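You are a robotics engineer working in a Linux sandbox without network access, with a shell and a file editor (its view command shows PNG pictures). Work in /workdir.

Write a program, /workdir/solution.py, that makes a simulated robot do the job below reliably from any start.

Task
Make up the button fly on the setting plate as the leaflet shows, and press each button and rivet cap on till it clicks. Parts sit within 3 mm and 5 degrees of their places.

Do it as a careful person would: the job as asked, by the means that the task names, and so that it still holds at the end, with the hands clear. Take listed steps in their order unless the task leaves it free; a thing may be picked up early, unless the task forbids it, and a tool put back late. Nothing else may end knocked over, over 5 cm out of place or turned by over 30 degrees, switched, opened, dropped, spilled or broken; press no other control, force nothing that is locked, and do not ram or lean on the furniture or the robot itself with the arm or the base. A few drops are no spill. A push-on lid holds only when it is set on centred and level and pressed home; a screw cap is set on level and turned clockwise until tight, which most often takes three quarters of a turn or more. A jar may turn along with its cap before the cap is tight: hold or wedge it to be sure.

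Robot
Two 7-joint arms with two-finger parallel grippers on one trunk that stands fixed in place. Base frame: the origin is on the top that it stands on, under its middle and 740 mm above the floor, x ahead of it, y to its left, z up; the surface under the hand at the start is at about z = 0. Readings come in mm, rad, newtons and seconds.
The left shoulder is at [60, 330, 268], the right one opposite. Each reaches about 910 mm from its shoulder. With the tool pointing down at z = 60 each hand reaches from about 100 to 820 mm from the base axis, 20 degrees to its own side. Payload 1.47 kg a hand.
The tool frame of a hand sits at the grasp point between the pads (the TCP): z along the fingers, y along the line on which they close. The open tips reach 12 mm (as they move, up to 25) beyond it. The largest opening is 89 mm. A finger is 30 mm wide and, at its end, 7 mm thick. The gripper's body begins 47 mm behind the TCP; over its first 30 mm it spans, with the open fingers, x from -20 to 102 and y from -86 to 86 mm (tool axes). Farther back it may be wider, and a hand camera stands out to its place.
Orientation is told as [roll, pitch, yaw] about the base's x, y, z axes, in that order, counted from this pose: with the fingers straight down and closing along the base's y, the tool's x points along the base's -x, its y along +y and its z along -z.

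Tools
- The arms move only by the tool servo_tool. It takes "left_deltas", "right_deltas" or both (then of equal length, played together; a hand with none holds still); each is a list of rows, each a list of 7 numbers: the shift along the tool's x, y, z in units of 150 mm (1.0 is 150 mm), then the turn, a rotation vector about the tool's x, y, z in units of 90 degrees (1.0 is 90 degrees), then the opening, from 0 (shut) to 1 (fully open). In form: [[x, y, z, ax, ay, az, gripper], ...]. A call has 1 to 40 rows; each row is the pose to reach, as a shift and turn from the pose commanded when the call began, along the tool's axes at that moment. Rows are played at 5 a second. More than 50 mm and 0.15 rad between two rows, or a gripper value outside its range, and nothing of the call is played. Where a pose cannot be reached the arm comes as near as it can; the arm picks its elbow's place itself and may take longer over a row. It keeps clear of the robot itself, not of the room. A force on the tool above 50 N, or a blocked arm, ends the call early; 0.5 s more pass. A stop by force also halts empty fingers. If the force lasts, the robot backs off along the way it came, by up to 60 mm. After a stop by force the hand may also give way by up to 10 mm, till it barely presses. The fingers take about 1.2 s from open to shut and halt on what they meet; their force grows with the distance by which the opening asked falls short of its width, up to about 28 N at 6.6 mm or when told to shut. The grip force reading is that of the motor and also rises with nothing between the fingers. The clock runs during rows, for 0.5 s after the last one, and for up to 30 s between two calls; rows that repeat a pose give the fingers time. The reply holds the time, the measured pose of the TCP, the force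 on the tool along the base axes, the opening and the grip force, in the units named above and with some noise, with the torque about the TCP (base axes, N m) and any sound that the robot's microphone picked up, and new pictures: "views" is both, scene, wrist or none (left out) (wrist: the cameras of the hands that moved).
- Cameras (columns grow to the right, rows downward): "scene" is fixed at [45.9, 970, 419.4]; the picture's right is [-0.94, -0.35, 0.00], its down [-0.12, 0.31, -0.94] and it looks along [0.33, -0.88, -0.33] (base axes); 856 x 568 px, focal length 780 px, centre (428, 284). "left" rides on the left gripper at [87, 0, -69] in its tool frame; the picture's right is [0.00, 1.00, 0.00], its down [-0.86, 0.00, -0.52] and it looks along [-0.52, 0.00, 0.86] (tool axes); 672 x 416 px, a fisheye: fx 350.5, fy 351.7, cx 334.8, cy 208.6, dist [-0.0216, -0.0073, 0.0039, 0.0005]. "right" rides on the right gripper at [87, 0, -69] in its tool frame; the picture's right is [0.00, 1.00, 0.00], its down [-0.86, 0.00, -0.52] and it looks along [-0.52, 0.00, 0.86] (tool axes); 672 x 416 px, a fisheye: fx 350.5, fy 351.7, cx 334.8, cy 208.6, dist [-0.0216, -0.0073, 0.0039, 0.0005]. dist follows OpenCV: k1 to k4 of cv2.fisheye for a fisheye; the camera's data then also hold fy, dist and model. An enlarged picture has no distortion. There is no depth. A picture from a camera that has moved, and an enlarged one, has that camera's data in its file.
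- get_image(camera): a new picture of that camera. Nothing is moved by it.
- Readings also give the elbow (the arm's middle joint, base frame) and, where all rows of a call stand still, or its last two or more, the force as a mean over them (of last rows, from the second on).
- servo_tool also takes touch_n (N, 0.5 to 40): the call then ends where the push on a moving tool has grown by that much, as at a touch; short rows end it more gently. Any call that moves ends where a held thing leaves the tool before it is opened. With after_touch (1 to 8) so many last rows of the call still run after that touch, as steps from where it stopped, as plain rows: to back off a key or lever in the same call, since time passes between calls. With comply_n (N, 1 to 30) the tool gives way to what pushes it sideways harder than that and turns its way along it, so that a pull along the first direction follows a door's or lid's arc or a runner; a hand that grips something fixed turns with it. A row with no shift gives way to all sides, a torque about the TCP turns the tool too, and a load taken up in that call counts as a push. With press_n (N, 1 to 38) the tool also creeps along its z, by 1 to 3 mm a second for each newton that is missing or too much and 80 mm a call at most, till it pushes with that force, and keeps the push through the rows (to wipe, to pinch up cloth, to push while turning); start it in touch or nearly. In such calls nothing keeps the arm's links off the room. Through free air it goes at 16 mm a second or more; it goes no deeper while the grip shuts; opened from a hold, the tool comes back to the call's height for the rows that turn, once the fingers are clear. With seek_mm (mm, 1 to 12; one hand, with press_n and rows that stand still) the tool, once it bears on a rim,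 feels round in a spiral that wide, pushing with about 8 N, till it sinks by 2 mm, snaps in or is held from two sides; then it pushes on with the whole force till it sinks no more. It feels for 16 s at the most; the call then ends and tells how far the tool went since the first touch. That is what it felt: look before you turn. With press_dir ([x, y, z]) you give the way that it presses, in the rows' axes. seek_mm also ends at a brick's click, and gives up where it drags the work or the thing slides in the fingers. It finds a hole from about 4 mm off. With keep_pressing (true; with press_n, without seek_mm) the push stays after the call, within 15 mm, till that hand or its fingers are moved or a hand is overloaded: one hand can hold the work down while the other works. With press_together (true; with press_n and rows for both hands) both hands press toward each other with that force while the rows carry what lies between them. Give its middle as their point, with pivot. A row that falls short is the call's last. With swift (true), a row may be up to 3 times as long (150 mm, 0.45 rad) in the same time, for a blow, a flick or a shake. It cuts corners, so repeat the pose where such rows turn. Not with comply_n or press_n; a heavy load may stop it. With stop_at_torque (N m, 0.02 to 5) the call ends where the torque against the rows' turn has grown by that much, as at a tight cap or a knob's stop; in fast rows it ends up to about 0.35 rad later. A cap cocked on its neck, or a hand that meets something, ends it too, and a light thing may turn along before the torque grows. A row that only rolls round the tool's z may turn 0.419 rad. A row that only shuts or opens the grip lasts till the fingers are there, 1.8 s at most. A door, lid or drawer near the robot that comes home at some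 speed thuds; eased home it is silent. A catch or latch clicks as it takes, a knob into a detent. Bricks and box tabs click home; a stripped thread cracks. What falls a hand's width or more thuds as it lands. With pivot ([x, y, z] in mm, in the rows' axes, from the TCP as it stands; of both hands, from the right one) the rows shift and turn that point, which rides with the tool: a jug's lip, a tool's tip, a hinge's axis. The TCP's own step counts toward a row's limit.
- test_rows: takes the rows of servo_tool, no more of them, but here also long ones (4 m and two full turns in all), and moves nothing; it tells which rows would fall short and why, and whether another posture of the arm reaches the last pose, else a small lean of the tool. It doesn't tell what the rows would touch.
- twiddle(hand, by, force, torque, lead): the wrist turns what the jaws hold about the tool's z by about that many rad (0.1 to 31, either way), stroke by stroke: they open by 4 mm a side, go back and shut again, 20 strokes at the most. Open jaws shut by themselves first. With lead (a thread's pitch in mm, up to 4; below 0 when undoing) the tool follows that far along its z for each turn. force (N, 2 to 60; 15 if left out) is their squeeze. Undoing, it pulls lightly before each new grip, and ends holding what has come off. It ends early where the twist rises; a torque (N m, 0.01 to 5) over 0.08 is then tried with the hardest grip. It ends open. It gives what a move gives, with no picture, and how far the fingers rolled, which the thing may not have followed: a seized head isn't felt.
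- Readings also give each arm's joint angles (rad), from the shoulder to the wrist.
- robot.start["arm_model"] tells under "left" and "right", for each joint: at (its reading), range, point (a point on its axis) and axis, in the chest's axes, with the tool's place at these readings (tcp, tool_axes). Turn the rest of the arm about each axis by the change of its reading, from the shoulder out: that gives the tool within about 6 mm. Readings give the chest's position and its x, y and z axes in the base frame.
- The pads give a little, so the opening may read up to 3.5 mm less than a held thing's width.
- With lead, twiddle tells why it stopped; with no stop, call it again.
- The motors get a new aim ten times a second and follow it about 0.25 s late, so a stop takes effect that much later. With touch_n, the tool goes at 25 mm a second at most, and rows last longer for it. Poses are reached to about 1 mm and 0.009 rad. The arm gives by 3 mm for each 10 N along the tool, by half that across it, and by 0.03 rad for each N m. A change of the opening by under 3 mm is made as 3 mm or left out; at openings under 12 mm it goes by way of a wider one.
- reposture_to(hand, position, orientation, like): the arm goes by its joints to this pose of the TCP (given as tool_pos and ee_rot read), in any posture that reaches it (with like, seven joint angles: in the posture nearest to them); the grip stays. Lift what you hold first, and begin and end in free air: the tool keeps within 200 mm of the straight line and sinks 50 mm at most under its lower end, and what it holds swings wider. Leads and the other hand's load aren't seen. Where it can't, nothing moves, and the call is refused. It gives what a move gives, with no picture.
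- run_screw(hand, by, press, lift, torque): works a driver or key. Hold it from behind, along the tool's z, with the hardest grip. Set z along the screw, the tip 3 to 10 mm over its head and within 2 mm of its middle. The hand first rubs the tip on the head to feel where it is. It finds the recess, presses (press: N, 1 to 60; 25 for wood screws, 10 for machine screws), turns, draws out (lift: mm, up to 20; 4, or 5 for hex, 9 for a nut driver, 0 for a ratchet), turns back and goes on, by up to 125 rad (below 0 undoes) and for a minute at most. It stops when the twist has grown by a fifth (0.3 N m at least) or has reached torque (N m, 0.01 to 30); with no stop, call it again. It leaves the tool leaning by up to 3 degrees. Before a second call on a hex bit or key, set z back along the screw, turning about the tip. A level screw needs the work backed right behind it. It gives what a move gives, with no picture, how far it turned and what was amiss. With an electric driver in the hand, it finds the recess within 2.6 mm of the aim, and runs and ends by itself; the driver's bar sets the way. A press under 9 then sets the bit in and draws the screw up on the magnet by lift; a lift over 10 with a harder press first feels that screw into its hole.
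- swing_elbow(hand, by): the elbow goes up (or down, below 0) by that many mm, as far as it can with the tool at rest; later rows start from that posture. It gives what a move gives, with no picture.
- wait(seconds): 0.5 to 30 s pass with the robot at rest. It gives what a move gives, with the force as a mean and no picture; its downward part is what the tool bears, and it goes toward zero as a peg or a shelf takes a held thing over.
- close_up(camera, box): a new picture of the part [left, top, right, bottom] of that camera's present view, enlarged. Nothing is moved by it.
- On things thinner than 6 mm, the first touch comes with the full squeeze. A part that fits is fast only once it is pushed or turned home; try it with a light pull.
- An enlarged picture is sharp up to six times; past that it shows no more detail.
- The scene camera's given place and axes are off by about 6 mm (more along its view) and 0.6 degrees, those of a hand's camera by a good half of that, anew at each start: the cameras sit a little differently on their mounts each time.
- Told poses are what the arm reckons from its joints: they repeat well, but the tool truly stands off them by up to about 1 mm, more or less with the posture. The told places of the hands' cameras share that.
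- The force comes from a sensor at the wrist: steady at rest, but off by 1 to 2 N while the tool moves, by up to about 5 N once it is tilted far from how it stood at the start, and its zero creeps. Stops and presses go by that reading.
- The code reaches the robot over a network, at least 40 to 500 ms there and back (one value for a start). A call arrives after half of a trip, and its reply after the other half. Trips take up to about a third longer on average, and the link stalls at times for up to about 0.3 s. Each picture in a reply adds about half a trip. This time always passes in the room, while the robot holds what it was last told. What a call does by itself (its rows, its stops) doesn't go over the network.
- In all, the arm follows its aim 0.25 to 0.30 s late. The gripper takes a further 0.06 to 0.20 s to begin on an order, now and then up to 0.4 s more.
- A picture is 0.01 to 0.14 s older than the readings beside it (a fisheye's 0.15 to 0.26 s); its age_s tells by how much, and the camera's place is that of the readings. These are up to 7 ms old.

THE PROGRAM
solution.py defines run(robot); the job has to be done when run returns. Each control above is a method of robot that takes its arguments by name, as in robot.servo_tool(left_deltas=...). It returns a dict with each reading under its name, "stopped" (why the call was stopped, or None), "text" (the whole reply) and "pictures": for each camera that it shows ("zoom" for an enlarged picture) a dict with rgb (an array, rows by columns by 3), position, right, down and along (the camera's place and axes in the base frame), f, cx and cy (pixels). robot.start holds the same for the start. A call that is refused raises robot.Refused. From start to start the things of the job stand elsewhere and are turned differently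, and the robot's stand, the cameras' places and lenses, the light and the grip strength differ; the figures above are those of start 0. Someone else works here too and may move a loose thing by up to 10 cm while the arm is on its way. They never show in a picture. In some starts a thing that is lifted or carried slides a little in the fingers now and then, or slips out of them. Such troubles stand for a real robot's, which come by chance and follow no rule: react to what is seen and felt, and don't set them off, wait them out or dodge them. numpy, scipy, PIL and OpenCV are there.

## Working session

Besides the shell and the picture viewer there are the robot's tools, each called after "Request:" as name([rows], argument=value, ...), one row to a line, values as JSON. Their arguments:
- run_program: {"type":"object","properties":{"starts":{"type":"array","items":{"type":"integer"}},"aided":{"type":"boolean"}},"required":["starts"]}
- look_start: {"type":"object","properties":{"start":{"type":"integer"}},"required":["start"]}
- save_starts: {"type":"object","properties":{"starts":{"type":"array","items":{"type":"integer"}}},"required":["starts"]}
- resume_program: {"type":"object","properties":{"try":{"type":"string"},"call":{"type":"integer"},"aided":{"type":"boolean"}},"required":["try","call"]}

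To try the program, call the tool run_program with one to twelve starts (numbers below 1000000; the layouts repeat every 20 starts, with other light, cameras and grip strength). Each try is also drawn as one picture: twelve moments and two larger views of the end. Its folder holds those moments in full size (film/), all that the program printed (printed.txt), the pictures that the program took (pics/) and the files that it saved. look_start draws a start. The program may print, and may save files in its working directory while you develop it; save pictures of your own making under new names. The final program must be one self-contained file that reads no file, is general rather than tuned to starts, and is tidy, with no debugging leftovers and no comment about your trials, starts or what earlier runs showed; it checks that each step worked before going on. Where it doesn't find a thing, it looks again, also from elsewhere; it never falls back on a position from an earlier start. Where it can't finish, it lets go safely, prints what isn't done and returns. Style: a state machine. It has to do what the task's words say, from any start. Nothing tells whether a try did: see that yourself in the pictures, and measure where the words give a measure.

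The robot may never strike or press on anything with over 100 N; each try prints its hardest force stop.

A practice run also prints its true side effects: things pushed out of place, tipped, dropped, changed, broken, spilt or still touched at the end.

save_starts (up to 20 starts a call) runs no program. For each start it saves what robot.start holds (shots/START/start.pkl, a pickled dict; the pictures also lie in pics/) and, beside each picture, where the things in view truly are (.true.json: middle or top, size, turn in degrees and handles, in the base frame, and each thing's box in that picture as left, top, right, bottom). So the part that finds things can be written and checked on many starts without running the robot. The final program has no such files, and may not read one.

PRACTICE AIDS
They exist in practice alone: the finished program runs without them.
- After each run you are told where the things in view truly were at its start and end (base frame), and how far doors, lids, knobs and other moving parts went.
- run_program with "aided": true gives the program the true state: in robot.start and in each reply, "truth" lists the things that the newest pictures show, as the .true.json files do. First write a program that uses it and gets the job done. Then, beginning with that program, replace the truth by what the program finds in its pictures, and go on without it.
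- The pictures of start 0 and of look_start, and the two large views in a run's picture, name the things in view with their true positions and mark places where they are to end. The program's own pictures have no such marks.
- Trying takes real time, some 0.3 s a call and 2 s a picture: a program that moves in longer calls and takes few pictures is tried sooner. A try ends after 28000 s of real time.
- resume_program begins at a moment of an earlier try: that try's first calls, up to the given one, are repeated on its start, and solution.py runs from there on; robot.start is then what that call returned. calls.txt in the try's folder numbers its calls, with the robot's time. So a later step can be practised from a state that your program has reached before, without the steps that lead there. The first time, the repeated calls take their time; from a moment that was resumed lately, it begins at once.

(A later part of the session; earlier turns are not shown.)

```bash
cd /workdir; cat dev/src/00_head.py dev/src/10_shapes.py dev/src/20_vision.py
```

```text
"""Make up the button fly on the setting plate.

The leaflet's order is: five tacks and two rivet posts into the plate's recesses, the denim over
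them, the leather patch over the posts, then five buttons and two caps pressed on till they click.

Everything is found in the hand cameras' pictures by fitting the parts' outlines to edges. A part
that has fallen over is stood up on a free spot first, and one that is hemmed in is slid clear.
`Job` is the state machine.
Lengths are in mm, angles in rad, forces in N; poses are 4 x 4 matrices in the base frame.
"""
import collections
import contextlib
import functools
import itertools

import cv2
import numpy as np
from scipy.optimize import least_squares
from scipy.sparse.csgraph import dijkstra
from scipy.spatial.transform import Rotation

UP = np.array([0.0, 0.0, 1.0])
DOWN = np.diag([-1.0, 1.0, -1.0, 1.0])  # the tool with its fingers straight down
DEGREE = np.pi / 180
inverse = np.linalg.inv


class Setback(Exception):
    """A step did not work; the job tidies up, looks again and goes on."""


class NoWay(Setback):
    """An arm cannot be brought to where it is wanted; nothing has come to harm."""


# --------------------------------------------------------------------------------------------
# Poses
# --------------------------------------------------------------------------------------------

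def length(vectors):
    return np.linalg.norm(vectors, axis=-1)


def unit(vectors):
    return vectors / (length(vectors)[..., None] + 1e-12)


def shift(offsets):
    offsets = np.asarray(offsets, float)
    poses = np.tile(np.eye(4), offsets.shape[:-1] + (1, 1))
    poses[..., :3, 3] = offsets
    return poses


def turn(axis, angles):
    poses = np.tile(np.eye(4), np.shape(angles) + (1, 1))
    i, j = {"x": (1, 2), "y": (2, 0), "z": (0, 1)}[axis]
    poses[..., i, i] = poses[..., j, j] = np.cos(angles)
    poses[..., j, i], poses[..., i, j] = np.sin(angles), -np.sin(angles)
    return poses


def apply(poses, points):
    """The points carried by one pose, or a list of points carried by each of many poses."""
    origin = poses[:3, 3] if poses.ndim == 2 else poses[..., None, :3, 3]
    return np.asarray(points) @ np.swapaxes(poses[..., :3, :3], -1, -2) + origin


def lowest(poses, points):
    return apply(poses, points)[..., 2].min(axis=-1)


def raised(pose, height):
    return shift(height * UP) @ pose


def nudged(pose, offset, rotation, pivot):
    """The pose turned about a pivot by a rotation vector, then shifted."""
    motion = np.eye(4)
    motion[:3, :3] = Rotation.from_rotvec(rotation).as_matrix()
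    return shift(pivot + offset) @ motion @ shift(-pivot) @ pose


def rotation_between(first, second):
    """The rotation vector, in base axes, that takes the first pose's axes to the second's."""
    return Rotation.from_matrix(second[:3, :3] @ first[:3, :3].T).as_rotvec()


def along(axis):
    """A pose with this z axis and a level y axis."""
    return turn("z", np.arctan2(axis[1], axis[0])) @ turn("y", np.arccos(np.clip(axis[2], -1, 1)))


def tilt_of(poses):
    return np.arccos(np.clip(poses[..., 2, 2], -1, 1))


def yaw_of(pose):
    return np.arctan2(pose[1, 0], pose[0, 0])


def full_turn(count):
    return np.arange(count) * 2 * np.pi / count


def circle(count):
    angles = full_turn(count)
    return np.stack([np.cos(angles), np.sin(angles), np.zeros(count)], axis=1)


def grid(xs, ys, z=0.0):
    return np.stack(np.broadcast_arrays(np.asarray(xs, float)[:, None], ys, z), axis=-1)


def spread(half, step):
    count = int(round(half / step))
    return np.arange(-count, count + 1) * step


# --------------------------------------------------------------------------------------------
# The shapes of the things
# --------------------------------------------------------------------------------------------

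class Turned:
    """A small metal part, round about its z axis, with its origin in its underside.

    pieces: convex profiles as (height, radius); marks: circles that show as creases;
    bands: (height, width) where the fingers can hold it; steady: the tilt from which it still
    falls upright; bite: how far the fingertips go past the first band when it is fitted.
    """

    def __init__(self, name, metal, pieces, marks=(), bands=(), steady=0.0, bite=0.0):
        self.name, self.metal, self.marks, self.bands = name, metal, marks, bands
        self.steady, self.bite = steady, bite
        self.pieces = [np.array(piece, float) for piece in pieces]
        self.height, self.radius = np.vstack(self.pieces).max(axis=0)
        self.middle = UP * self.height / 2
        self.cloud = np.vstack([h * UP + r * circle(24) for h, r in np.vstack(self.pieces)])

    def outline(self, pose, eye):
        """Points, tangents and weights (1 on the silhouette) of the edges that the eye sees."""
        sight = unit(apply(inverse(pose), eye) - self.middle)
        points, tangents, weights = self._edges(2 * int(np.arccos(sight[2]) / DEGREE / 2) + 1)
        facing = pose @ turn("z", np.arctan2(sight[1], sight[0]))
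        return apply(facing, points), tangents @ facing[:3, :3].T, weights

    @functools.lru_cache(maxsize=None)
    def _edges(self, degrees):
        across, side, sight = turn("y", degrees * DEGREE)[:3, :3].T
        points, tangents = [], []
        for piece in self.pieces:
            cloud = np.vstack([h * UP + r * circle(72) for h, r in piece])
            flat = np.stack([cloud @ across, cloud @ side], axis=1)
            hull = cv2.convexHull(flat.astype(np.float32), returnPoints=False)[:, 0]
            hull = np.append(hull, hull[0])
            run = np.append(0, np.cumsum(length(np.diff(flat[hull], axis=0))))
            stops = np.arange(0.3, run[-1], 0.6)
            points.append(np.stack([np.interp(stops, run, c) for c in cloud[hull].T], axis=1))
            tangents.append(np.diff(cloud[hull], axis=0)[np.searchsorted(run, stops) - 1])
        on_hulls = sum(map(len, points))
        for h, r in self.marks:
            spokes = circle(int(10 * r))
            points.append(h * UP + r * spokes)
            tangents.append(np.cross(UP, spokes))
        points, tangents = np.vstack(points), np.vstack(tangents)
        depths = spread(20, 0.25)
        rays = points[:, None] + depths[:, None] * sight
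        within = np.zeros(rays.shape[:2], bool)
        for piece in self.pieces:
            radius = np.interp(rays[..., 2], piece[:, 0], piece[:, 1], left=0, right=0)
            within |= (length(rays[..., :2]) < radius - 0.1) & (abs(depths) > 0.3)
        shown = ~within[:, depths > 0].any(axis=1)
        doubled = length(np.cross(points[:, None] - points, sight)) < 0.35
        shown &= ~(np.tril(doubled, -1) & shown).any(axis=1)
        weights = np.where(within.any(axis=1), 0.8, 1.0)
        weights[on_hulls:] = 0.5
        return points[shown], tangents[shown], weights[shown]


class Flat:
    """A flat thing with its origin in its top face.

    corners: its outline, anticlockwise; frame: a closed line printed on it;
    holes, radii: the circles that show round each hole.
    """

    def __init__(self, name, thickness, corners, frame=(), holes=(), radii=(), rimmed=True):
        self.name, self.thickness, self.radii = name, thickness, radii
        self.corners = np.array([(x, y, 0.0) for x, y in corners])
        self.holes = np.array([(x, y, 0.0) for x, y in holes])
        self.cloud = np.vstack([self.corners, self.corners - thickness * UP])
        self.low, self.high = self.cloud.min(axis=0), self.cloud.max(axis=0)
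        self.middle = (self.low + self.high) / 2 * (1, 1, 0)
        self.radius = length(self.high - self.middle)
        lines = [self._line(self.corners)] if rimmed else []
        lines += [self._line(np.array([(x, y, 0.0) for x, y in frame]))] if frame else []
        for hole, circles in zip(self.holes, radii):
            lines += [(hole + r * circle(36), np.cross(UP, circle(36))) for r in circles]
        self.points, self.tangents = (np.vstack(a) for a in zip(*lines))
        self.rim = np.arange(len(lines[0][0]) if rimmed else 0)

    @staticmethod
    def _line(corners):
        sides = np.roll(corners, -1, axis=0) - corners
        counts = np.ceil(length(sides) / min(5, length(sides).sum() / 100)).astype(int)
        points = [corner + side * (np.arange(count)[:, None] + 0.5) / count
                  for corner, side, count in zip(corners, sides, counts)]
        return np.vstack(points), np.repeat(unit(sides), counts, axis=0)

    def outline(self, pose, eye):
        """Points, tangents and weights of the edges that show from the eye."""
        sight = apply(inverse(pose), eye) - self.points[self.rim]
        facing = self.rim[(np.cross(self.tangents[self.rim], UP) * sight).sum(axis=1) > 0]
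        points = self.points.copy()
        points[facing] -= self.thickness * UP
        return apply(pose, points), self.tangents @ pose[:3, :3].T, np.ones(len(points))


def oblong(x0, x1, y0, y1):
    return [(x0, y0), (x1, y0), (x1, y1), (x0, y1)]


TACK = Turned("tack", "steel", [[(0, 6), (1.5, 6)], [(1.5, 1.5), (9.3, 1.5), (12, 0.35)]],
              marks=[(0, 6), (1.5, 6)],
              bands=[(6.5, 3), (0.75, 12)], steady=45 * DEGREE, bite=2.5)
POST = Turned("rivet post", "copper", [[(0, 5), (1.5, 5)], [(1.5, 1.5), (11.2, 1.5), (14, 0.3)]],
              marks=[(0, 5), (1.5, 5)],
              bands=[(6.5, 3), (0.75, 10)], steady=35 * DEGREE, bite=2.5)
BUTTON = Turned("button", "brass",
                [[(0, 4.75), (6, 4.75)], [(6, 8.2), (7.2, 9.5), (10, 9.5), (10.6, 8.7)]],
                marks=[(0, 4.75), (0, 2.7), (10, 9.5), (10.6, 8.7), (10.6, 7.45), (10.6, 2.8)],
                bands=[(8.5, 19), (0.6, 9.5)], steady=18 * DEGREE, bite=4.5)
CAP = Turned("rivet cap", "copper",
             [[(0, 5.9), (3, 5.55)], [(3, 5.55), (3.4, 6), (6.2, 6), (7, 5.2)]],
             marks=[(0, 5.9), (0, 2.7), (6.2, 6), (7, 5.2), (7, 3.95), (7, 2.75)],
             bands=[(4.5, 12), (2, 12)], steady=35 * DEGREE, bite=2.7)

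ROW = [(0, -38.0 * k) for k in range(5)]
PAIR = [(-45.0, 0), (-87.0, 0)]
BARE_SPOT = (-66, -133, 0)  # on the plate, well away from its recesses and edges
RECESS = 2.0
PLATE = Flat("setting plate", 12, oblong(-115, 34, -185, 34), holes=ROW + PAIR,
             radii=[(8.3, 9.5)] * 5 + [(7.3, 8.5)] * 2, rimmed=False)
DENIM = Flat("denim", 4, [(-21, -175), (21, -175), (21, 21), (-112, 21), (-112, -21), (-21, -21)],
             holes=ROW + PAIR, radii=[(2.8, 3.7)] * 7)
PATCH = Flat("leather patch", 3, oblong(-34, 34, -17, 17), holes=[(-21, 0), (21, 0)],
             radii=[(2.6,)] * 2)
MAT = Flat("mat", 9, oblong(-150, 150, -338, 338), frame=oblong(-147, 147, -335, 335))
LEAFLET = Flat("leaflet", 3, oblong(0, 300, -210, 210))
FINGERTIPS = Flat("shut fingertips", 0, oblong(0, 14, -6.1, 6.1))
LEAFLET_SLOPE = 60 * DEGREE
PLATE_TOP = MAT.thickness + PLATE.thickness
SMALL = (TACK, POST, BUTTON, CAP)
PINS = (TACK, POST)
FLATS = (DENIM, PATCH)
SHAFTS = {pin: Turned(pin.name, pin.metal, pin.pieces[1:]) for pin in PINS}


# --------------------------------------------------------------------------------------------
# Seeing
# --------------------------------------------------------------------------------------------

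def pixels_of(lens, rays):
    """Where rays in a camera's own axes (right, down, along) show in its picture."""
    if lens.get("model") == "fisheye":
        off_axis = length(rays[..., :2]) + 1e-9
        angle = np.arctan2(off_axis, rays[..., 2])
        scale = angle * np.polyval(np.append(1, lens["dist"])[::-1], angle ** 2) / off_axis
    else:
        scale = 1 / np.maximum(rays[..., 2], 1e-3)
    focal = (lens["f"], lens.get("fy") or lens["f"])
    return rays[..., :2] * scale[..., None] * focal + (lens["cx"], lens["cy"])


class View:
    """A picture, the camera's pose, and the solids that may hide things in it.

    Colours are kept as logarithms (brightness, red over green, green over blue), so that
    differences between them do not depend on the light.
    """

    def __init__(self, picture, camera, screens):
        self.lens = {key: picture.get(key) for key in ("model", "dist", "f", "fy", "cx", "cy")}
        self.camera, self.eye, self.screens = camera, camera[:3, 3], screens
        red, green, blue = np.log(np.asarray(picture["rgb"], np.float32) + 14).transpose(2, 0, 1)
        self.colours = np.dstack([(red + green + blue) / 3, red - green, green - blue])

    def pixels(self, points):
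        return pixels_of(self.lens, apply(inverse(self.camera), points))

    def grain(self, point):
        """The size of a pixel at this point."""
        return length(point - self.eye) / self.lens["f"]

    def at_height(self, point, height):
        """Where the line of sight to a point passes this height."""
        return point + (self.eye - point) * (height - point[2]) / (self.eye - point)[2]

    def frames(self, points, margin=2):
        """Whether the points fall in the picture, short of a fisheye's dark corners."""
        pixels = self.pixels(points)
        size = np.array(self.colours.shape[1::-1])
        return (((pixels >= margin) & (pixels < size - margin)).all(axis=-1)
                & (unit(points - self.eye) @ self.camera[:3, 2] > 0.55))

    def sees(self, points, margin=2):
        return self.frames(points, margin) & ~self.screens.hide(self.eye, points)

    def sample(self, points, blur):
        """The colours at a two-dimensional array of points, blurred by so many pixels."""
        pixels = self.pixels(points).astype(np.float32)
        size = np.array(self.colours.shape[1::-1])
        low = np.clip(pixels.min(axis=(0, 1)) - 3 * blur - 1, 0, size - 2).astype(int)
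        high = np.clip(pixels.max(axis=(0, 1)) + 3 * blur + 2, low + 2, size).astype(int)
        crop = cv2.GaussianBlur(self.colours[low[1]:high[1], low[0]:high[0]], (0, 0), blur)
        return cv2.remap(crop, pixels - low.astype(np.float32), None, cv2.INTER_LINEAR,
                         borderMode=cv2.BORDER_REPLICATE)

    def erase(self, points, margin):
        """Paint over the thing that these points span with the colour of its surroundings."""
        outside = np.ones(self.colours.shape[:2], np.uint8)
        cv2.fillConvexPoly(outside, cv2.convexHull(np.int32(self.pixels(points) + 0.5)), 0)
        apart = cv2.distanceTransform(outside, cv2.DIST_L2, 3) * self.grain(points[0])
        self.colours[apart < margin] = np.median(self.colours[abs(apart - margin - 5) < 5], axis=0)

    def edge_field(self, points):
        """On a square grid of points: how clear an edge is (0 to 1) and, as the complex
        number's angle, twice the angle at which it runs."""
        middle = points.mean(axis=(0, 1))
        stride = length(points[1, 0] - points[0, 0]) / self.grain(middle)
        first, second = np.gradient(self.sample(points, max(0.6, stride / 2)), axis=(0, 1))
        energy = (first ** 2 + second ** 2).sum(axis=2) + (0.03 * min(1, stride)) ** 2
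        return (-((first + 1j * second) ** 2).sum(axis=2) / energy).astype(np.complex64)

    def edge_gaps(self, points, normals, window):
        """How far along its normal each point is from an edge nearby that runs the same way,
        and how sure that is."""
        grain = self.grain(points.mean(axis=0))
        blur = max(0.7, 0.07 / grain, window / grain / 6)
        step = blur * grain * 0.7
        offsets = spread(3 * window + 2 * step, step)
        lines = points[:, None] + offsets[:, None] * normals[:, None]
        aside = 1.5 * step * unit(np.cross(normals, points - self.eye))[:, None]
        left, right = np.split(self.sample(np.vstack([lines + aside, lines - aside]), blur), 2)
        colours = (left + right) / 2
        slope = length(colours[:, 2:] - colours[:, :-2])
        before, here, after = slope[:, :-2], slope[:, 1:-1], slope[:, 2:]
        bend = np.minimum(before - 2 * here + after, -1e-6)
        gaps = offsets[2:-2] + step * np.clip((before - after) / (2 * bend), -1, 1)
        askew = length(left - right)[:, 2:-2] / (here + 1e-6)
        peaks = (here > before) & (here >= after)
        near = np.exp(-0.5 * (gaps / window) ** 2 - 2 * askew ** 2) * peaks
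        votes = (near * here) ** 2
        gap = (votes * gaps).sum(axis=1) / (votes.sum(axis=1) + 1e-12)
        faint = 0.012 + 2 * np.quantile(slope, 0.25)
        return gap, (near * here ** 2 / (here ** 2 + min(faint, 0.04) ** 2)).max(axis=1)


class Match:
    """A fitted pose, the share of the outline found in the last view, and the weight of all
    the outline that was found less that of the outline that was missed."""

    def __init__(self, shape, pose, share, evidence):
        self.shape, self.pose, self.share, self.evidence = shape, pose, share, evidence
        self.middle = apply(pose, shape.middle)


def fit(shape, pose, views, slack, capture, axes=np.eye(3), slips=()):
    """Draw a shape's outline onto the edges in the views, from up to `capture` mm away.

    slack: how far the pose may be off along and about each of the axes;
    slips: how each earlier view shows it shifted against the last one, which gives the pose.
    """
    errors = np.append(np.zeros(6), slips)
    prior = np.diag(np.append(slack, np.ones(len(errors) - 6)) ** -2.0)
    for window in np.append(np.geomspace(capture, 0.2, 7), [0.2] * 3):
        pivot = apply(pose, shape.middle)
        matrix, vector, evidence = prior.copy(), -prior @ errors, 0.0
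        for k, view in enumerate(views):
            own = slice(6 + 3 * k, 9 + 3 * k)
            offset = np.zeros(3) if k == len(views) - 1 else errors[own]
            points, tangents, weights = shape.outline(pose, view.eye)
            seen = view.sees(points + offset)
            if seen.sum() < 6:
                share = 0.0
                continue
            points, weights = points[seen], weights[seen]
            normals = unit(np.cross(points - view.eye, tangents[seen]))
            width = max(window, view.grain(pivot))
            gaps, trust = view.edge_gaps(points + offset, normals, width)
            rows = np.zeros((len(points), len(errors)))
            rows[:, :3], rows[:, 3:6] = normals @ axes, np.cross(points - pivot, normals) @ axes
            if k < len(views) - 1:
                rows[:, own] = normals
            weighted = rows.T * (weights * trust / width ** 2)
            matrix += weighted @ rows
            vector += weighted @ gaps
            share = weights @ trust / weights.sum()
            evidence += weights @ (trust - 0.4) / len(views)
        change = np.linalg.solve(matrix, vector)
        errors += change
        pose = nudged(pose, axes @ change[:3], axes @ change[3:6], pivot)
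    return Match(shape, pose, share, evidence)


def stoutest(matches):
    return max(matches, key=lambda match: match.evidence)


def fit_among(shape, poses, view, slack, capture, axes=np.eye(3)):
    """The best of the fits that begin at these poses."""
    return stoutest(fit(shape, pose, [view], slack, capture, axes) for pose in poses)


def clarity(shape, pose, view):
    """How much of a small part's silhouette shows as an edge; what is hidden counts as poor."""
    points, tangents, weights = shape.outline(pose, view.eye)
    points, tangents = points[weights == 1], tangents[weights == 1]
    _, trust = view.edge_gaps(points, unit(np.cross(points - view.eye, tangents)), 0.45)
    return np.where(view.sees(points), trust, 0.4).mean()


def directions(count):
    """So many directions spread evenly over the sphere."""
    z, angle = np.linspace(1, -1, count), np.arange(count) * np.pi * (3 - np.sqrt(5))
    radius = np.sqrt(1 - z ** 2)
    return np.stack([radius * np.cos(angle), radius * np.sin(angle), z], axis=1)


def guess_turned(shape, axes, point, views, level):
    """The likeliest poses of a small part near a point, resting on a surface at this level,
    each with the slips of the earlier views."""
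    step, span = 0.5, 26
    ticks = spread(span * step + 12, step)
    fields = []
    for view in views:
        plane = along(unit(view.eye - point))[:3, :2]
        field = view.edge_field(point + grid(ticks, ticks)[..., :2] @ plane.T)
        windows = np.lib.stride_tricks.sliding_window_view(field, (2 * span + 1,) * 2)
        fields.append((view.eye, plane, windows))
    around, guesses = grid(spread(8, step), spread(8, step)), []
    leeway = (length(grid(spread(2, step), spread(2, step))) < 2.1).astype(np.uint8)
    for axis in axes:
        pose = shift(point) @ along(axis) @ shift(-shape.middle)
        offsets, scores = around + UP * (level - lowest(pose, shape.cloud)), []
        for eye, plane, windows in fields:
            points, tangents, weights = shape.outline(pose, eye)
            cells = np.rint((points - point) @ plane / step).astype(int) + len(windows) // 2
            kernel = (unit(tangents @ plane) @ (1, -1j)) ** 2 * weights / np.sqrt(weights.sum())
            match = np.tensordot(kernel.astype(np.complex64), windows[tuple(cells.T)], 1).real
            places = np.clip(np.rint(offsets @ plane / step).astype(int), -span, span) + span
            scores.append(match[places[..., 0], places[..., 1]])
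        total = scores.pop() + sum(cv2.dilate(score, leeway) for score in scores)
        best = offsets[total == total.max()][0]
        near = length(offsets - best) < 2.1
        slips = [offsets[near][score[near].argmax()] - best for score in scores]
        guesses.append((total.max(), shift(best) @ pose, slips))
    unlike = []
    for _, pose, slips in sorted(guesses, key=lambda guess: -guess[0]):
        if all(pose[:3, 2] @ other[:3, 2] < 0.93 for other, _ in unlike):
            unlike.append((pose, slips))
    return unlike[:5]


def guess_holed(shape, point, half, view):
    """The level pose, at the point's height, in which a flat thing's holes show best."""
    step = 0.7
    points = point + grid(spread(half, step), spread(half, step))
    field = view.edge_field(points)
    spokes = grid(spread(12, step), spread(12, step)) @ (1, 1j, 0)
    ring = sum(np.exp(-((abs(spokes) - radius) / step) ** 2) for radius in shape.radii[0])
    kernel = (-np.exp(2j * np.angle(spokes)) * ring / ring.sum()).astype(np.complex64)
    match = cv2.filter2D(field.real, -1, kernel.real) + cv2.filter2D(field.imag, -1, kernel.imag)
    peaks = match == cv2.dilate(match, np.ones((15, 15)))
    centres = points[peaks][np.argsort(-match[peaks])[:12]]
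    poses = (shift(centres)[:, None, None] @ turn("z", full_turn(360))[:, None]
             @ shift(-shape.holes)).reshape(-1, 4, 4)
    cells = np.rint((apply(poses, shape.holes) - points[0, 0])[..., :2] / step).astype(int)
    cells = np.clip(cells, 0, len(points) - 1)
    lenient = match + cv2.dilate(match, np.ones((7, 7)))
    return poses[lenient[cells[..., 0], cells[..., 1]].sum(axis=1).argmax()]


def clearest(shape, poses, view):
    """Of these poses of a large thing, the one in which its outline shows best."""
    points, normals = shape.points[shape.rim], np.cross(shape.tangents[shape.rim], UP)
    inside, outside = (view.sample(apply(poses, points + way * normals), 1) for way in (-1.5, 1.5))
    contrast = np.minimum(length(inside - outside), 0.25) * view.frames(apply(poses, points))
    return poses[contrast.sum(axis=1).argmax()]


def line_kernel(angle, size):
    kernel = np.zeros((size, size), np.uint8)
    reach = np.rint(size // 2 * np.array([np.cos(angle), np.sin(angle)])).astype(int)
    return cv2.line(kernel, (size // 2 - reach).tolist(), (size // 2 + reach).tolist(), 1)


def find_spots(view, points):
    """Small compact marks on a 1 mm grid of points, as (strength, point)."""
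    colours = view.sample(points, 0.9)
    kernels = [line_kernel(angle, 31) for angle in full_turn(12) / 2]
    standing_out = np.zeros_like(colours)
    for signed in (colours, -colours):
        ground = np.max([cv2.morphologyEx(signed, cv2.MORPH_OPEN, k) for k in kernels], axis=0)
        standing_out += signed - ground
    strength = cv2.GaussianBlur(length(standing_out), (0, 0), 3)
    strength -= cv2.GaussianBlur(np.minimum(strength, 2 * np.median(strength)), (0, 0), 15)
    peaks = (strength == cv2.dilate(strength, np.ones((15, 15)))) & (strength > 0.05)
    return list(zip(strength[peaks], points[peaks]))


def metal_at(view, point):
    """What a small part at this point is made of, by its colour against its surroundings."""
    offsets = grid(spread(24, 0.5), spread(24, 0.5))
    colours = view.sample(point + offsets, 1.5)
    colours -= np.median(colours[length(offsets) > 14], axis=0)
    _, red, yellow = colours[length(offsets) < 8].T
    if np.mean((yellow > 0.5) & (yellow > 1.8 * red)) > 0.25:
        return "brass"
    return "copper" if np.mean((red > 0.4) & (red > yellow)) > 0.06 else "steel"


def is_leather(colours):
    return colours[..., 1] > np.maximum(0.28, 0.7 * colours[..., 2])


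def find_swatches(view, points, shape):
    """The middles of the areas, on a 1 mm grid, that have the denim's or the patch's colour."""
    colours = view.sample(points, 1.5) - np.median(view.colours[::4, ::4], axis=(0, 1))
    mask = is_leather(colours) if shape is PATCH else (colours[..., ::2] < -0.3).all(axis=2)
    mask = cv2.morphologyEx(mask.astype(np.uint8), cv2.MORPH_CLOSE, np.ones((9, 9)))
    mask = cv2.morphologyEx(mask, cv2.MORPH_OPEN, np.ones((19, 19)))
    count, labels = cv2.connectedComponents(mask)
    return [points[labels == label].mean(axis=0) for label in range(1, count)]
```

```bash
cd /workdir; cat dev/src/70_job.py; cat dev/env.py; cat dev/build.sh
```

```text
# --------------------------------------------------------------------------------------------
# The job
# --------------------------------------------------------------------------------------------

# Shifts in the tool's axes, tried in turn for a part that doesn't go in.
SIDESTEPS = np.array([(0, 0, 0), (0.7, 0, 0), (-0.7, 0, 0), (1.4, 0, 0), (-1.4, 0, 0),
                      (0, 0.7, 0), (0, -0.7, 0)])
FLAT_RELEASE = 3.0  # denim and patch are let go this high on the pins, with the fingertips clear
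PRESS_FORCES = (8, 13, 17, 21, 25, 29, 33, 37, 41, 43)
CAP_PINCH = 17  # pushed harder than this, a cap slides between the pads
PRESS_TRAVEL = 2.6  # a part that goes farther without a click is sliding between the pads
SETBACKS_A_SEAT = 14


class Seat:
    """Where a part belongs, in the plate's frame, and the part once it is there."""

    def __init__(self, shape, place, height):
        self.shape, self.place, self.part = shape, shift((*place, height)), None


def leaflet_seats():
    stack = DENIM.thickness + PATCH.thickness
    return ([Seat(TACK, place, -RECESS) for place in ROW]
            + [Seat(POST, place, -RECESS) for place in PAIR]
            + [Seat(DENIM, ROW[0], DENIM.thickness), Seat(PATCH, np.mean(PAIR, axis=0), stack)]
            + [Seat(BUTTON, place, DENIM.thickness) for place in ROW]
            + [Seat(CAP, place, stack) for place in PAIR])


class Job:
    """The state machine. Each state is a method that gives the next state, or raises Setback."""

    def __init__(self, robot):
        self.arms = [Arm(robot, "right"), Arm(robot, "left")]
        self.bench = Bench(np.array([arm.chain.shoulder for arm in self.arms]))
        self.planner = Planner(self.bench, self.arms)
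        self.finder = Finder(self.bench, self.planner)
        self.seats, self.uncalibrated = leaflet_seats(), list(self.arms)
        self.overview = self.seat = self.part = self.grip = self.in_hand = self.target = None
        self.last_seen, self.setbacks = None, collections.Counter()
        self.glances = self.tries = 0
        self.presses = 0  # left for the button or cap that sits on its pin

    def run(self):
        state = self.survey
        while state:
            try:
                state = state()
            except (Setback, ValueError, IndexError, TypeError, cv2.error) as setback:
                print(f"{state.__name__}: {setback}")
                if isinstance(setback, NoWay) and self.in_hand is None and not self.presses:
                    self.part = None  # it lies where it lay
                state = None if state == self.finish else self._unless_spent(self.recover)

    def _unless_spent(self, state):
        """Count a setback against the seat in work, and go on unless there were too many."""
        self.setbacks[self.seat] += 1
        return state if self.setbacks[self.seat] < SETBACKS_A_SEAT else self.finish

    # ---- getting ready

    def survey(self):
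        """Find the plate and the mat from high up."""
        self.bench.plate, self.uncalibrated = None, list(self.arms)
        for arm in self.arms:
            arm.move(opening=0)
        for distance, side in itertools.product((490, 380), (80, 200, -40)):
            point = np.array([320.0, side, 0.0])
            arm = self.planner.look_at(point, distance, 10 * DEGREE, arms=self.arms[:1],
                                       penalty=lambda eyes, _: (point[0] - eyes[:, 0]) / 10)
            self.overview = arm, arm.shot()
            if self.finder.find_plate(*self.overview):
                return self.calibrate
        raise Setback("the setting plate is not to be seen")

    def calibrate(self):
        """Hover over the plate with one hand, and find how its camera sits."""
        arm, plate = self.uncalibrated[0], self.bench.plate
        bare = shift(apply(plate.pose, BARE_SPOT) + finger_reach(0) * UP)
        hover = self.planner.lowering(arm, bare @ turn("z", full_turn(24)) @ DOWN, arm.load, 0)[2]
        self.planner.travel(arm, hover)
        arm.rest()
        self.finder.calibrate(arm, sets_frame=arm is self.arms[0])
        self.finder.find_plate(*self.overview)
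        self.uncalibrated.remove(arm)
        self.last_seen = plate.middle
        return self.calibrate if self.uncalibrated else self.search

    def inspect(self):
        """See whether the pins, or the denim and the patch that cover them, still sit right."""
        bench = self.bench
        top = bench.fitted[-1].shape if bench.fitted else TACK
        seats = [seat for seat in self.seats if (seat.part or seat is self.seat)
                 and seat.shape in (PINS if top in PINS else FLATS)]
        if not seats or top in (BUTTON, CAP):
            return self.search
        arm = self.planner.look_at(bench.plate.middle, 210, 25 * DEGREE)
        if top in PINS and self.finder.follow_plate(arm):
            print("inspect: the setting plate has moved")
        places = apply(bench.plate.pose, [apply(seat.place, seat.shape.middle) for seat in seats])
        verdicts = self.finder.inspect(arm, seats)
        if top in FLATS:  # the patch sits right only if the denim does
            verdicts = itertools.accumulate(verdicts, min)
        for seat, place, filled in zip(seats, places, verdicts):
            if filled and not seat.part:
                bench.loose = [old for old in bench.loose if length(old.middle - place) > 8]
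                self._fill(seat)
            elif filled is False and seat.part:
                print(f"inspect: a {seat.shape.name} has left its seat")
                bench.fitted.remove(seat.part)
                if top in PINS:
                    bench.loose.append(seat.part)
                seat.part, self.last_seen = None, place
        return self.search

    def search(self):
        """Look for all the parts that are still needed and not known."""
        if not self.bench.leaflet:
            self.finder.find_leaflet()
        self.finder.search(self.last_seen, self._missing)
        return self.choose

    def _fill(self, seat):
        seat.part = Part(seat.shape, self.bench.plate.pose @ seat.place)
        self.bench.fitted.append(seat.part)

    def _open_seats(self):
        return [seat for seat in self.seats if seat.part is None]

    def _missing(self):
        needed = collections.Counter(seat.shape for seat in self._open_seats())
        return needed - collections.Counter(part.shape for part in self.bench.loose)

    # ---- taking a part

    def choose(self):
        """Choose a part for the next seat, the arm and the grip. What has gone astray is cleared
        away first, from the top down, and so is what hems in the part that is needed."""
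        self.seat, self.part, self.glances = self._open_seats()[0], None, 0
        for arm in self.arms:
            arm.clicked = False
        strays = [part for part in self.bench.loose if self._astray(part)]
        parts = ([part for part in strays if part.shape is PATCH]
                 or [part for part in strays if part.shape is DENIM] or strays
                 or [part for part in self.bench.loose if part.shape is self.seat.shape])
        if not parts:
            raise Setback(f"no {self.seat.shape.name} has been found")
        neighbours = [part for part in self.bench.loose
                      if part.shape in SMALL and 0 < length(part.middle - parts[0].middle) < 32]
        self.grip = self._best_grip(parts) or self._best_grip(neighbours)
        self.part = self.grip.part if self.grip else parts[0]
        return self.approach if self.grip and self.grip.direct else self.study

    def _astray(self, part):
        """Whether a flat part is off its rests, or a small one lies where the denim belongs."""
        if part.shape in FLATS:
            return length(part.middle - apply(self.bench.homes[part.shape], part.shape.middle)) > 12
        points = apply(part.pose, part.shape.cloud) * (1, 1, 0) + PLATE_TOP * UP
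        return Solids(Part(DENIM, self.bench.plate.pose).blocks()).distance(points).min() < 3

    def _best_grip(self, parts):
        """The best grip from which a part can be fitted; else the best to set it down with."""
        shape, seat = self.seat.shape, self.bench.plate.pose @ self.seat.place
        best = None
        for direct in (True, False):
            for grip in filter(None, (self.planner.grip(arm, part, direct)
                                      for arm in self.arms for part in parts)):
                goes_back = shape in FLATS and self._astray(grip.part)
                if direct and grip.part.shape is shape and not goes_back:
                    in_hand = inverse(grip.pose) @ grip.part.pose
                    cost = self.planner.fitting(grip.arm, shape, seat, in_hand, grip.width)[0]
                    grip.direct, grip.cost = np.isfinite(cost), grip.cost + min(cost, REGRIP_COST)
                grip.cost += 4 * grip.arm.parked
                best = grip if not best or grip.cost < best.cost else best
            if best and best.cost < REGRIP_COST:
                break
        return best

    def _regrip(self, shows):
        """Choose the grip again, now that the part has been looked at."""
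        if not shows:
            raise Setback(f"the {self.part.shape.name} is no longer where it was")
        self.grip = self._best_grip([self.part])
        if not self.grip and self.part.shape in FLATS:
            raise Setback(f"there is no way to take the {self.part.shape.name}")

    def study(self):
        """Look at a part that can't be fitted as it lies from two sides."""
        self._regrip(self.finder.study(self.part))
        return self.approach if self.grip else self.shove

    def shove(self):
        """Slide a part that the fingers can't get round out to open ground, and find it again."""
        arm, hover, pose, stroke = self.planner.shove(self.part)
        self.planner.tried.append(pose)
        arm.move(opening=0)
        self.planner.travel(arm, hover)
        arm.descend(pose, (22, 14), 0.6, -3)
        if (arm.pose - pose)[2, 3] > 4:
            raise Setback(f"the fingers met something beside the {self.part.shape.name}")
        arm.move((shift(stroke) @ arm.aim, max(2, length(stroke) / 38)), touch=3 * TOUCH)
        arm.move((shift(UP - 3 * unit(stroke)) @ arm.aim, 2))
        self._lift(arm)
        self.bench.loose.remove(self.part)
        self.last_seen = arm.pose[:3, 3]
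        return self.retry

    def approach(self):
        """Hover over the part, look at it again, and settle the grip."""
        grip, part, arm, shape = self.grip, self.part, self.grip.arm, self.part.shape
        self.planner.travel(arm, grip.hover)
        arm.move(opening=opening_for(grip.width), hold=2)
        view = self.finder.look_past(arm, apply(part.pose, shape.cloud), 12, without=part)
        self._regrip(self.finder.refit(part, view))
        self.glances += 1
        if part.shape is not shape or not self.grip:
            return self.retry
        change = inverse(grip.hover) @ self.grip.hover
        if self.grip.arm is arm and length(change[:3, 3]) < 15 and np.trace(change) > 3.9:
            return self.pick
        if self.glances > 2:
            self.planner.travel(self.grip.arm, self.grip.hover)
            return self.pick
        return self.approach

    def pick(self):
        """Come down round the part, shut the fingers on it and lift it."""
        grip, part, arm = self.grip, self.part, self.grip.arm
        self.planner.tried.append(grip.pose)
        arm.move((grip.hover, 5), (grip.pose @ shift(-4 * UP), 4), (grip.pose, 1),
                 opening=opening_for(grip.width), touch=3)
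        if length((arm.pose - grip.pose)[:3, 3]) > 2:
            raise Setback(f"the fingers met something beside the {part.shape.name}")
        if part.shape in FLATS and not grip.direct:  # feel for what is under its thin edges
            arm.move((grip.pose @ shift(4.5 * UP), 0.5), opening=grip.width + 4, touch=TOUCH)
        arm.move(opening=0 if part.shape in SMALL else grip.width - 7)
        if not self._holding():
            raise Setback(f"the fingers read {arm.width} mm on the {part.shape.name}")
        miss = (inverse(arm.pose) @ grip.pose)[:3, 3] * (1, 0, 1)  # the pads centre it
        self._carry(shift(miss) @ inverse(grip.pose) @ part.pose)
        self.bench.loose.remove(part)
        self.last_seen, self.tries = part.middle, 0
        self._lift(arm)
        self._confirm_hold()
        return self.carry if grip.direct else self.set_down

    def _holding(self):
        return abs(self.grip.arm.width - self.grip.width) < 1.2 + 0.03 * self.grip.width

    def _confirm_hold(self):
        if not self._holding():
            raise Setback(f"the {self.part.shape.name} has left the fingers")
        self.last_seen = self.grip.arm.pose[:3, 3]

    def _carry(self, in_hand):
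        """Note how the part sits in the hand, or with None that the hand is empty."""
        self.in_hand = in_hand
        held = in_hand is not None
        self.grip.arm.load = apply(in_hand, self.part.shape.cloud) if held else np.zeros((0, 3))

    @staticmethod
    def _lift(arm):
        rise = HOVER - lowest(arm.aim, np.vstack([arm.load, finger_points(arm.width, arm.width)]))
        if rise > 4:
            arm.move((raised(arm.aim, 4), 2), (raised(arm.aim, rise), 10))

    def _let_go(self):
        """Open the fingers round the part, which becomes a loose one again, and lift them."""
        arm, part = self.grip.arm, self.part
        part.pose, part.views = arm.pose @ self.in_hand, []
        self.bench.loose.append(part)
        self._carry(None)
        widest = 2 * part.shape.radius + 3 if part.shape in SMALL else 0
        arm.move(opening=max(opening_for(self.grip.width), widest))
        self._lift(arm)

    def set_down(self):
        """Stand the part on a free spot, to take it again better."""
        arm, shape = self.grip.arm, self.part.shape
        cost, pose, hover = self.planner.setting_down(arm, shape, self.in_hand)
        if not np.isfinite(cost):
            raise Setback(f"there is no free spot for the {shape.name}")
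        self.planner.travel(arm, hover)
        self._confirm_hold()
        arm.move((raised(pose, 4), 5), (raised(pose, -4), 0.6), touch=TOUCH)
        if shape in SMALL and (arm.pose - pose)[2, 3] > 7 and len(self.planner.taken) < 3:
            self.planner.taken.append(apply(pose @ self.in_hand, shape.middle))
            raise Setback(f"something lies where the {shape.name} was to stand")
        self._let_go()
        if shape in SMALL:
            foot = self.part.middle * (1, 1, 0)
            self.part.pose = shift(foot + UP * self.bench.level_at(foot))
        return self.retry

    def retry(self):
        self.part = None
        return self._unless_spent(self.inspect)

    # ---- fitting it

    def carry(self):
        """Take the part over its seat."""
        arm, shape = self.grip.arm, self.part.shape
        self.target = self.bench.plate.pose @ self.seat.place
        cost, _, hover = self.planner.fitting(arm, shape, self.target, self.in_hand, arm.width)
        if not np.isfinite(cost):
            return self.set_down
        self.planner.travel(arm, hover)
        self._confirm_hold()
        return self.align

    def _fitted_pose(self):
        """The tool's pose, nearest to its present one, that has the part in its seat."""
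        yaw = yaw_of(inverse(self.target) @ self.grip.arm.aim @ self.in_hand)
        if self.part.shape in FLATS:
            yaw = np.pi * round(yaw / np.pi)
        return self.target @ turn("z", yaw) @ inverse(self.in_hand)

    def align(self):
        """From close over the seat, see a pin's recess, or how another part sits in the fingers."""
        arm, shape = self.grip.arm, self.part.shape
        arm.move((raised(self._fitted_pose(), 22 if shape in SMALL else 48), 8), hold=2)
        self._confirm_hold()
        view = self.finder.look(arm, np.vstack([apply(arm.pose, arm.load),
                                                apply(self.target, shape.cloud)]), 10)
        if shape in PINS:
            view.screens.blocks += Part(shape, arm.pose @ self.in_hand).blocks()
            recess = self.finder.recess_in(view, self.seat)
            self.target = self.target if recess is None else recess
        else:
            seen = self.finder.held_in(view, arm, shape, self.in_hand)
            slide = shift(apply(seen, shape.middle) - apply(self.in_hand, shape.middle))
            self._carry(slide @ self.in_hand if shape in SMALL else seen)
        return self.lower

    def lower(self):
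        """Come down onto the seat, and judge by the height reached whether the part went in."""
        arm, shape = self.grip.arm, self.part.shape
        pose = self._fitted_pose() @ shift(SIDESTEPS[self.tries] * (1 if shape in SMALL else 1.6))
        clear, step, end = ((RECESS + 1.5, 0.4, -1.2) if shape in PINS
                            else (12, 0.8, -2.5 if shape in SMALL else FLAT_RELEASE))
        arm.descend(pose, (clear + 8, clear + 4, clear), step, end)
        self._confirm_hold()
        gap = (arm.pose - pose)[2, 3]
        if gap < (0.9 + 0.3 * bool(self.tries) if shape in PINS else 4.6):
            if shape in (BUTTON, CAP):
                self.presses = 3
                return self.press
            self._let_go()
            return self.check
        self.tries += 1
        if self.tries == len(SIDESTEPS):
            raise Setback(f"the {shape.name} stops {gap:.1f} mm above its seat")
        return self.align

    def _push(self, most=np.inf):
        """Push harder step by step till it clicks. The arm gives way by swinging up about its
        shoulder, so the aim goes down along that arc."""
        arm, start = self.grip.arm, self.grip.arm.pose
        lever = start[:3, 3] - arm.chain.shoulder
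        dip = np.cross(UP, lever) / length(lever[:2]) ** 2  # the swing that lowers it by 1 mm
        unloaded, give, sunk = arm.force[2] - TOUCH / 2, 0.45, start
        for force in PRESS_FORCES:
            if arm.clicked or force > most or (start - sunk)[2, 3] > PRESS_TRAVEL:
                break
            swing = force * give * dip
            aim = nudged(sunk, np.cross(swing, lever), 0.7 * swing, sunk[:3, 3])
            arm.move((aim, 1), hold=2, trim=0)
            give = np.clip((arm.pose - aim)[2, 3] / max(arm.force[2] - unloaded, 4), 0.2, 0.8)
            sunk = raised(start, (arm.pose - start)[2, 3])
        arm.move((raised(sunk, 0.3), 3), trim=0)

    def press(self):
        """Press the button or cap home as it is held."""
        self._push(CAP_PINCH if self.part.shape is CAP else np.inf)
        self._let_go()
        return self.press_on_top

    def press_on_top(self):
        """Unless it has clicked, press it home with the shut fingertips."""
        arm, shape = self.grip.arm, self.part.shape
        if arm.clicked:
            return self.tick_off
        self.presses -= 1
        top = (shift(self.target[:3, 3] + (shape.height + finger_reach(0)) * UP)
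               @ turn("z", yaw_of(arm.aim @ DOWN)) @ DOWN)
        arm.move(opening=0)
        arm.descend(top, (11, 7, 4), 0.4, -2.5)
        if not -1.5 < (arm.pose - top)[2, 3] < 3:
            self.presses = 0
            raise Setback(f"the {shape.name} does not sit on its pin")
        self._push()
        self._lift(arm)
        if not arm.clicked:
            raise Setback(f"the {shape.name} did not click")
        return self.tick_off

    def check(self):
        """See that the part sits in its seat."""
        if self.finder.inspect(self.grip.arm, [self.seat], self.part)[0]:
            return self.tick_off
        print(f"check: the {self.part.shape.name} does not sit right")
        return self.retry

    def tick_off(self):
        self.bench.loose.remove(self.part)
        self._fill(self.seat)
        self.part, self.presses, seats = None, 0, self._open_seats()
        if not seats:
            return self.finish
        layer_done = seats[0].shape is DENIM or self.seat.shape is PATCH
        return self.inspect if layer_done else self.choose

    # ---- when something went wrong, and the end

    def recover(self):
        """Lift the hands clear, and forget what is no longer sure."""
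        for arm in self.arms:
            arm.rest()
        if self.in_hand is not None:
            if self.presses:
                self._let_go()
            elif self._holding():
                self._lift(self.grip.arm)
                return self.set_down
            else:
                self._carry(None)
                self.last_seen = (self.last_seen + self.grip.arm.pose[:3, 3]) / 2
        for arm in self.arms:
            if arm.width > arm.opening + 1:
                arm.move(opening=min(arm.width + 8, FULL_OPENING))
            self._lift(arm)
        if self.presses:
            return self.press_on_top
        if self.part in self.bench.loose:
            self.bench.loose.remove(self.part)
            self.last_seen = self.part.middle
        self.part = None
        return self.survey if self.uncalibrated else self.inspect

    def finish(self):
        """Put down what is still held, take the hands away, and tell what is left undone."""
        with contextlib.suppress(Setback):
            if self.in_hand is not None:
                arm = self.grip.arm
                drop = min(lowest(arm.aim, arm.load) + 3, 150)
                arm.move((raised(arm.aim, -drop), max(1, drop / 38)), touch=TOUCH)
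                self._let_go()
        for arm in self.arms:
            with contextlib.suppress(Setback):
                self._lift(arm)
                self.planner.park(arm)
        undone = collections.Counter(seat.shape.name for seat in self._open_seats())
        print("Not fitted: " + ", ".join(f"{count} x {name}" for name, count in undone.items())
              if undone else "The button fly is made up.")


def run(robot):
    Job(robot).run()
import sys,pickle,time,glob,json,os; sys.path.insert(0,'/workdir/dev')
for f in sorted(glob.glob('/workdir/dev/src/[0-7]*.py')): exec(compile(open(f).read(),f,'exec'))
from pic import load; from mont import mont; from truth import things
np.set_printoptions(suppress=True,precision=2,linewidth=200)
class No:
    blocks=[]
    def hide(s,e,p): return np.zeros(p.shape[:-1],bool)
def paint(im,v,shape,pose,col=(0,255,0)):
    P,t,w=shape.outline(pose,v.eye)
    for u in v.pixels(P[v.sees(P)]): cv2.circle(im,tuple((u*16).astype(int).tolist()),14,col,-1,16,4)
    return im
def draw(v,shape,pose,size=280):
    im=paint(v.rgb[:,:,::-1].copy(),v,shape,pose)
    return cv2.getRectSubPix(im,(size,size),tuple(v.pixels(apply(pose,shape.middle)))) if size else im
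NAMES={'button tack':TACK,'rivet post':POST,'jeans button':BUTTON,'rivet cap':CAP,'leather patch':PATCH,'denim fly piece':DENIM}
def corner(s):
    p=[t for t in things(s) if t['name']=='leather patch'][0]['centre']; return np.array([p[0]-94,p[1]+271.4,21])
#!/bin/bash
# usage: build.sh [debug files...]  (no args = final build)
cd /workdir/dev/src
cat 00_head.py 10_shapes.py 20_vision.py 30_bench.py 40_arm.py 50_plan.py 60_find.py 70_job.py "$@" > /workdir/solution.py
python -m py_compile /workdir/solution.py && wc -l /workdir/solution.py
```

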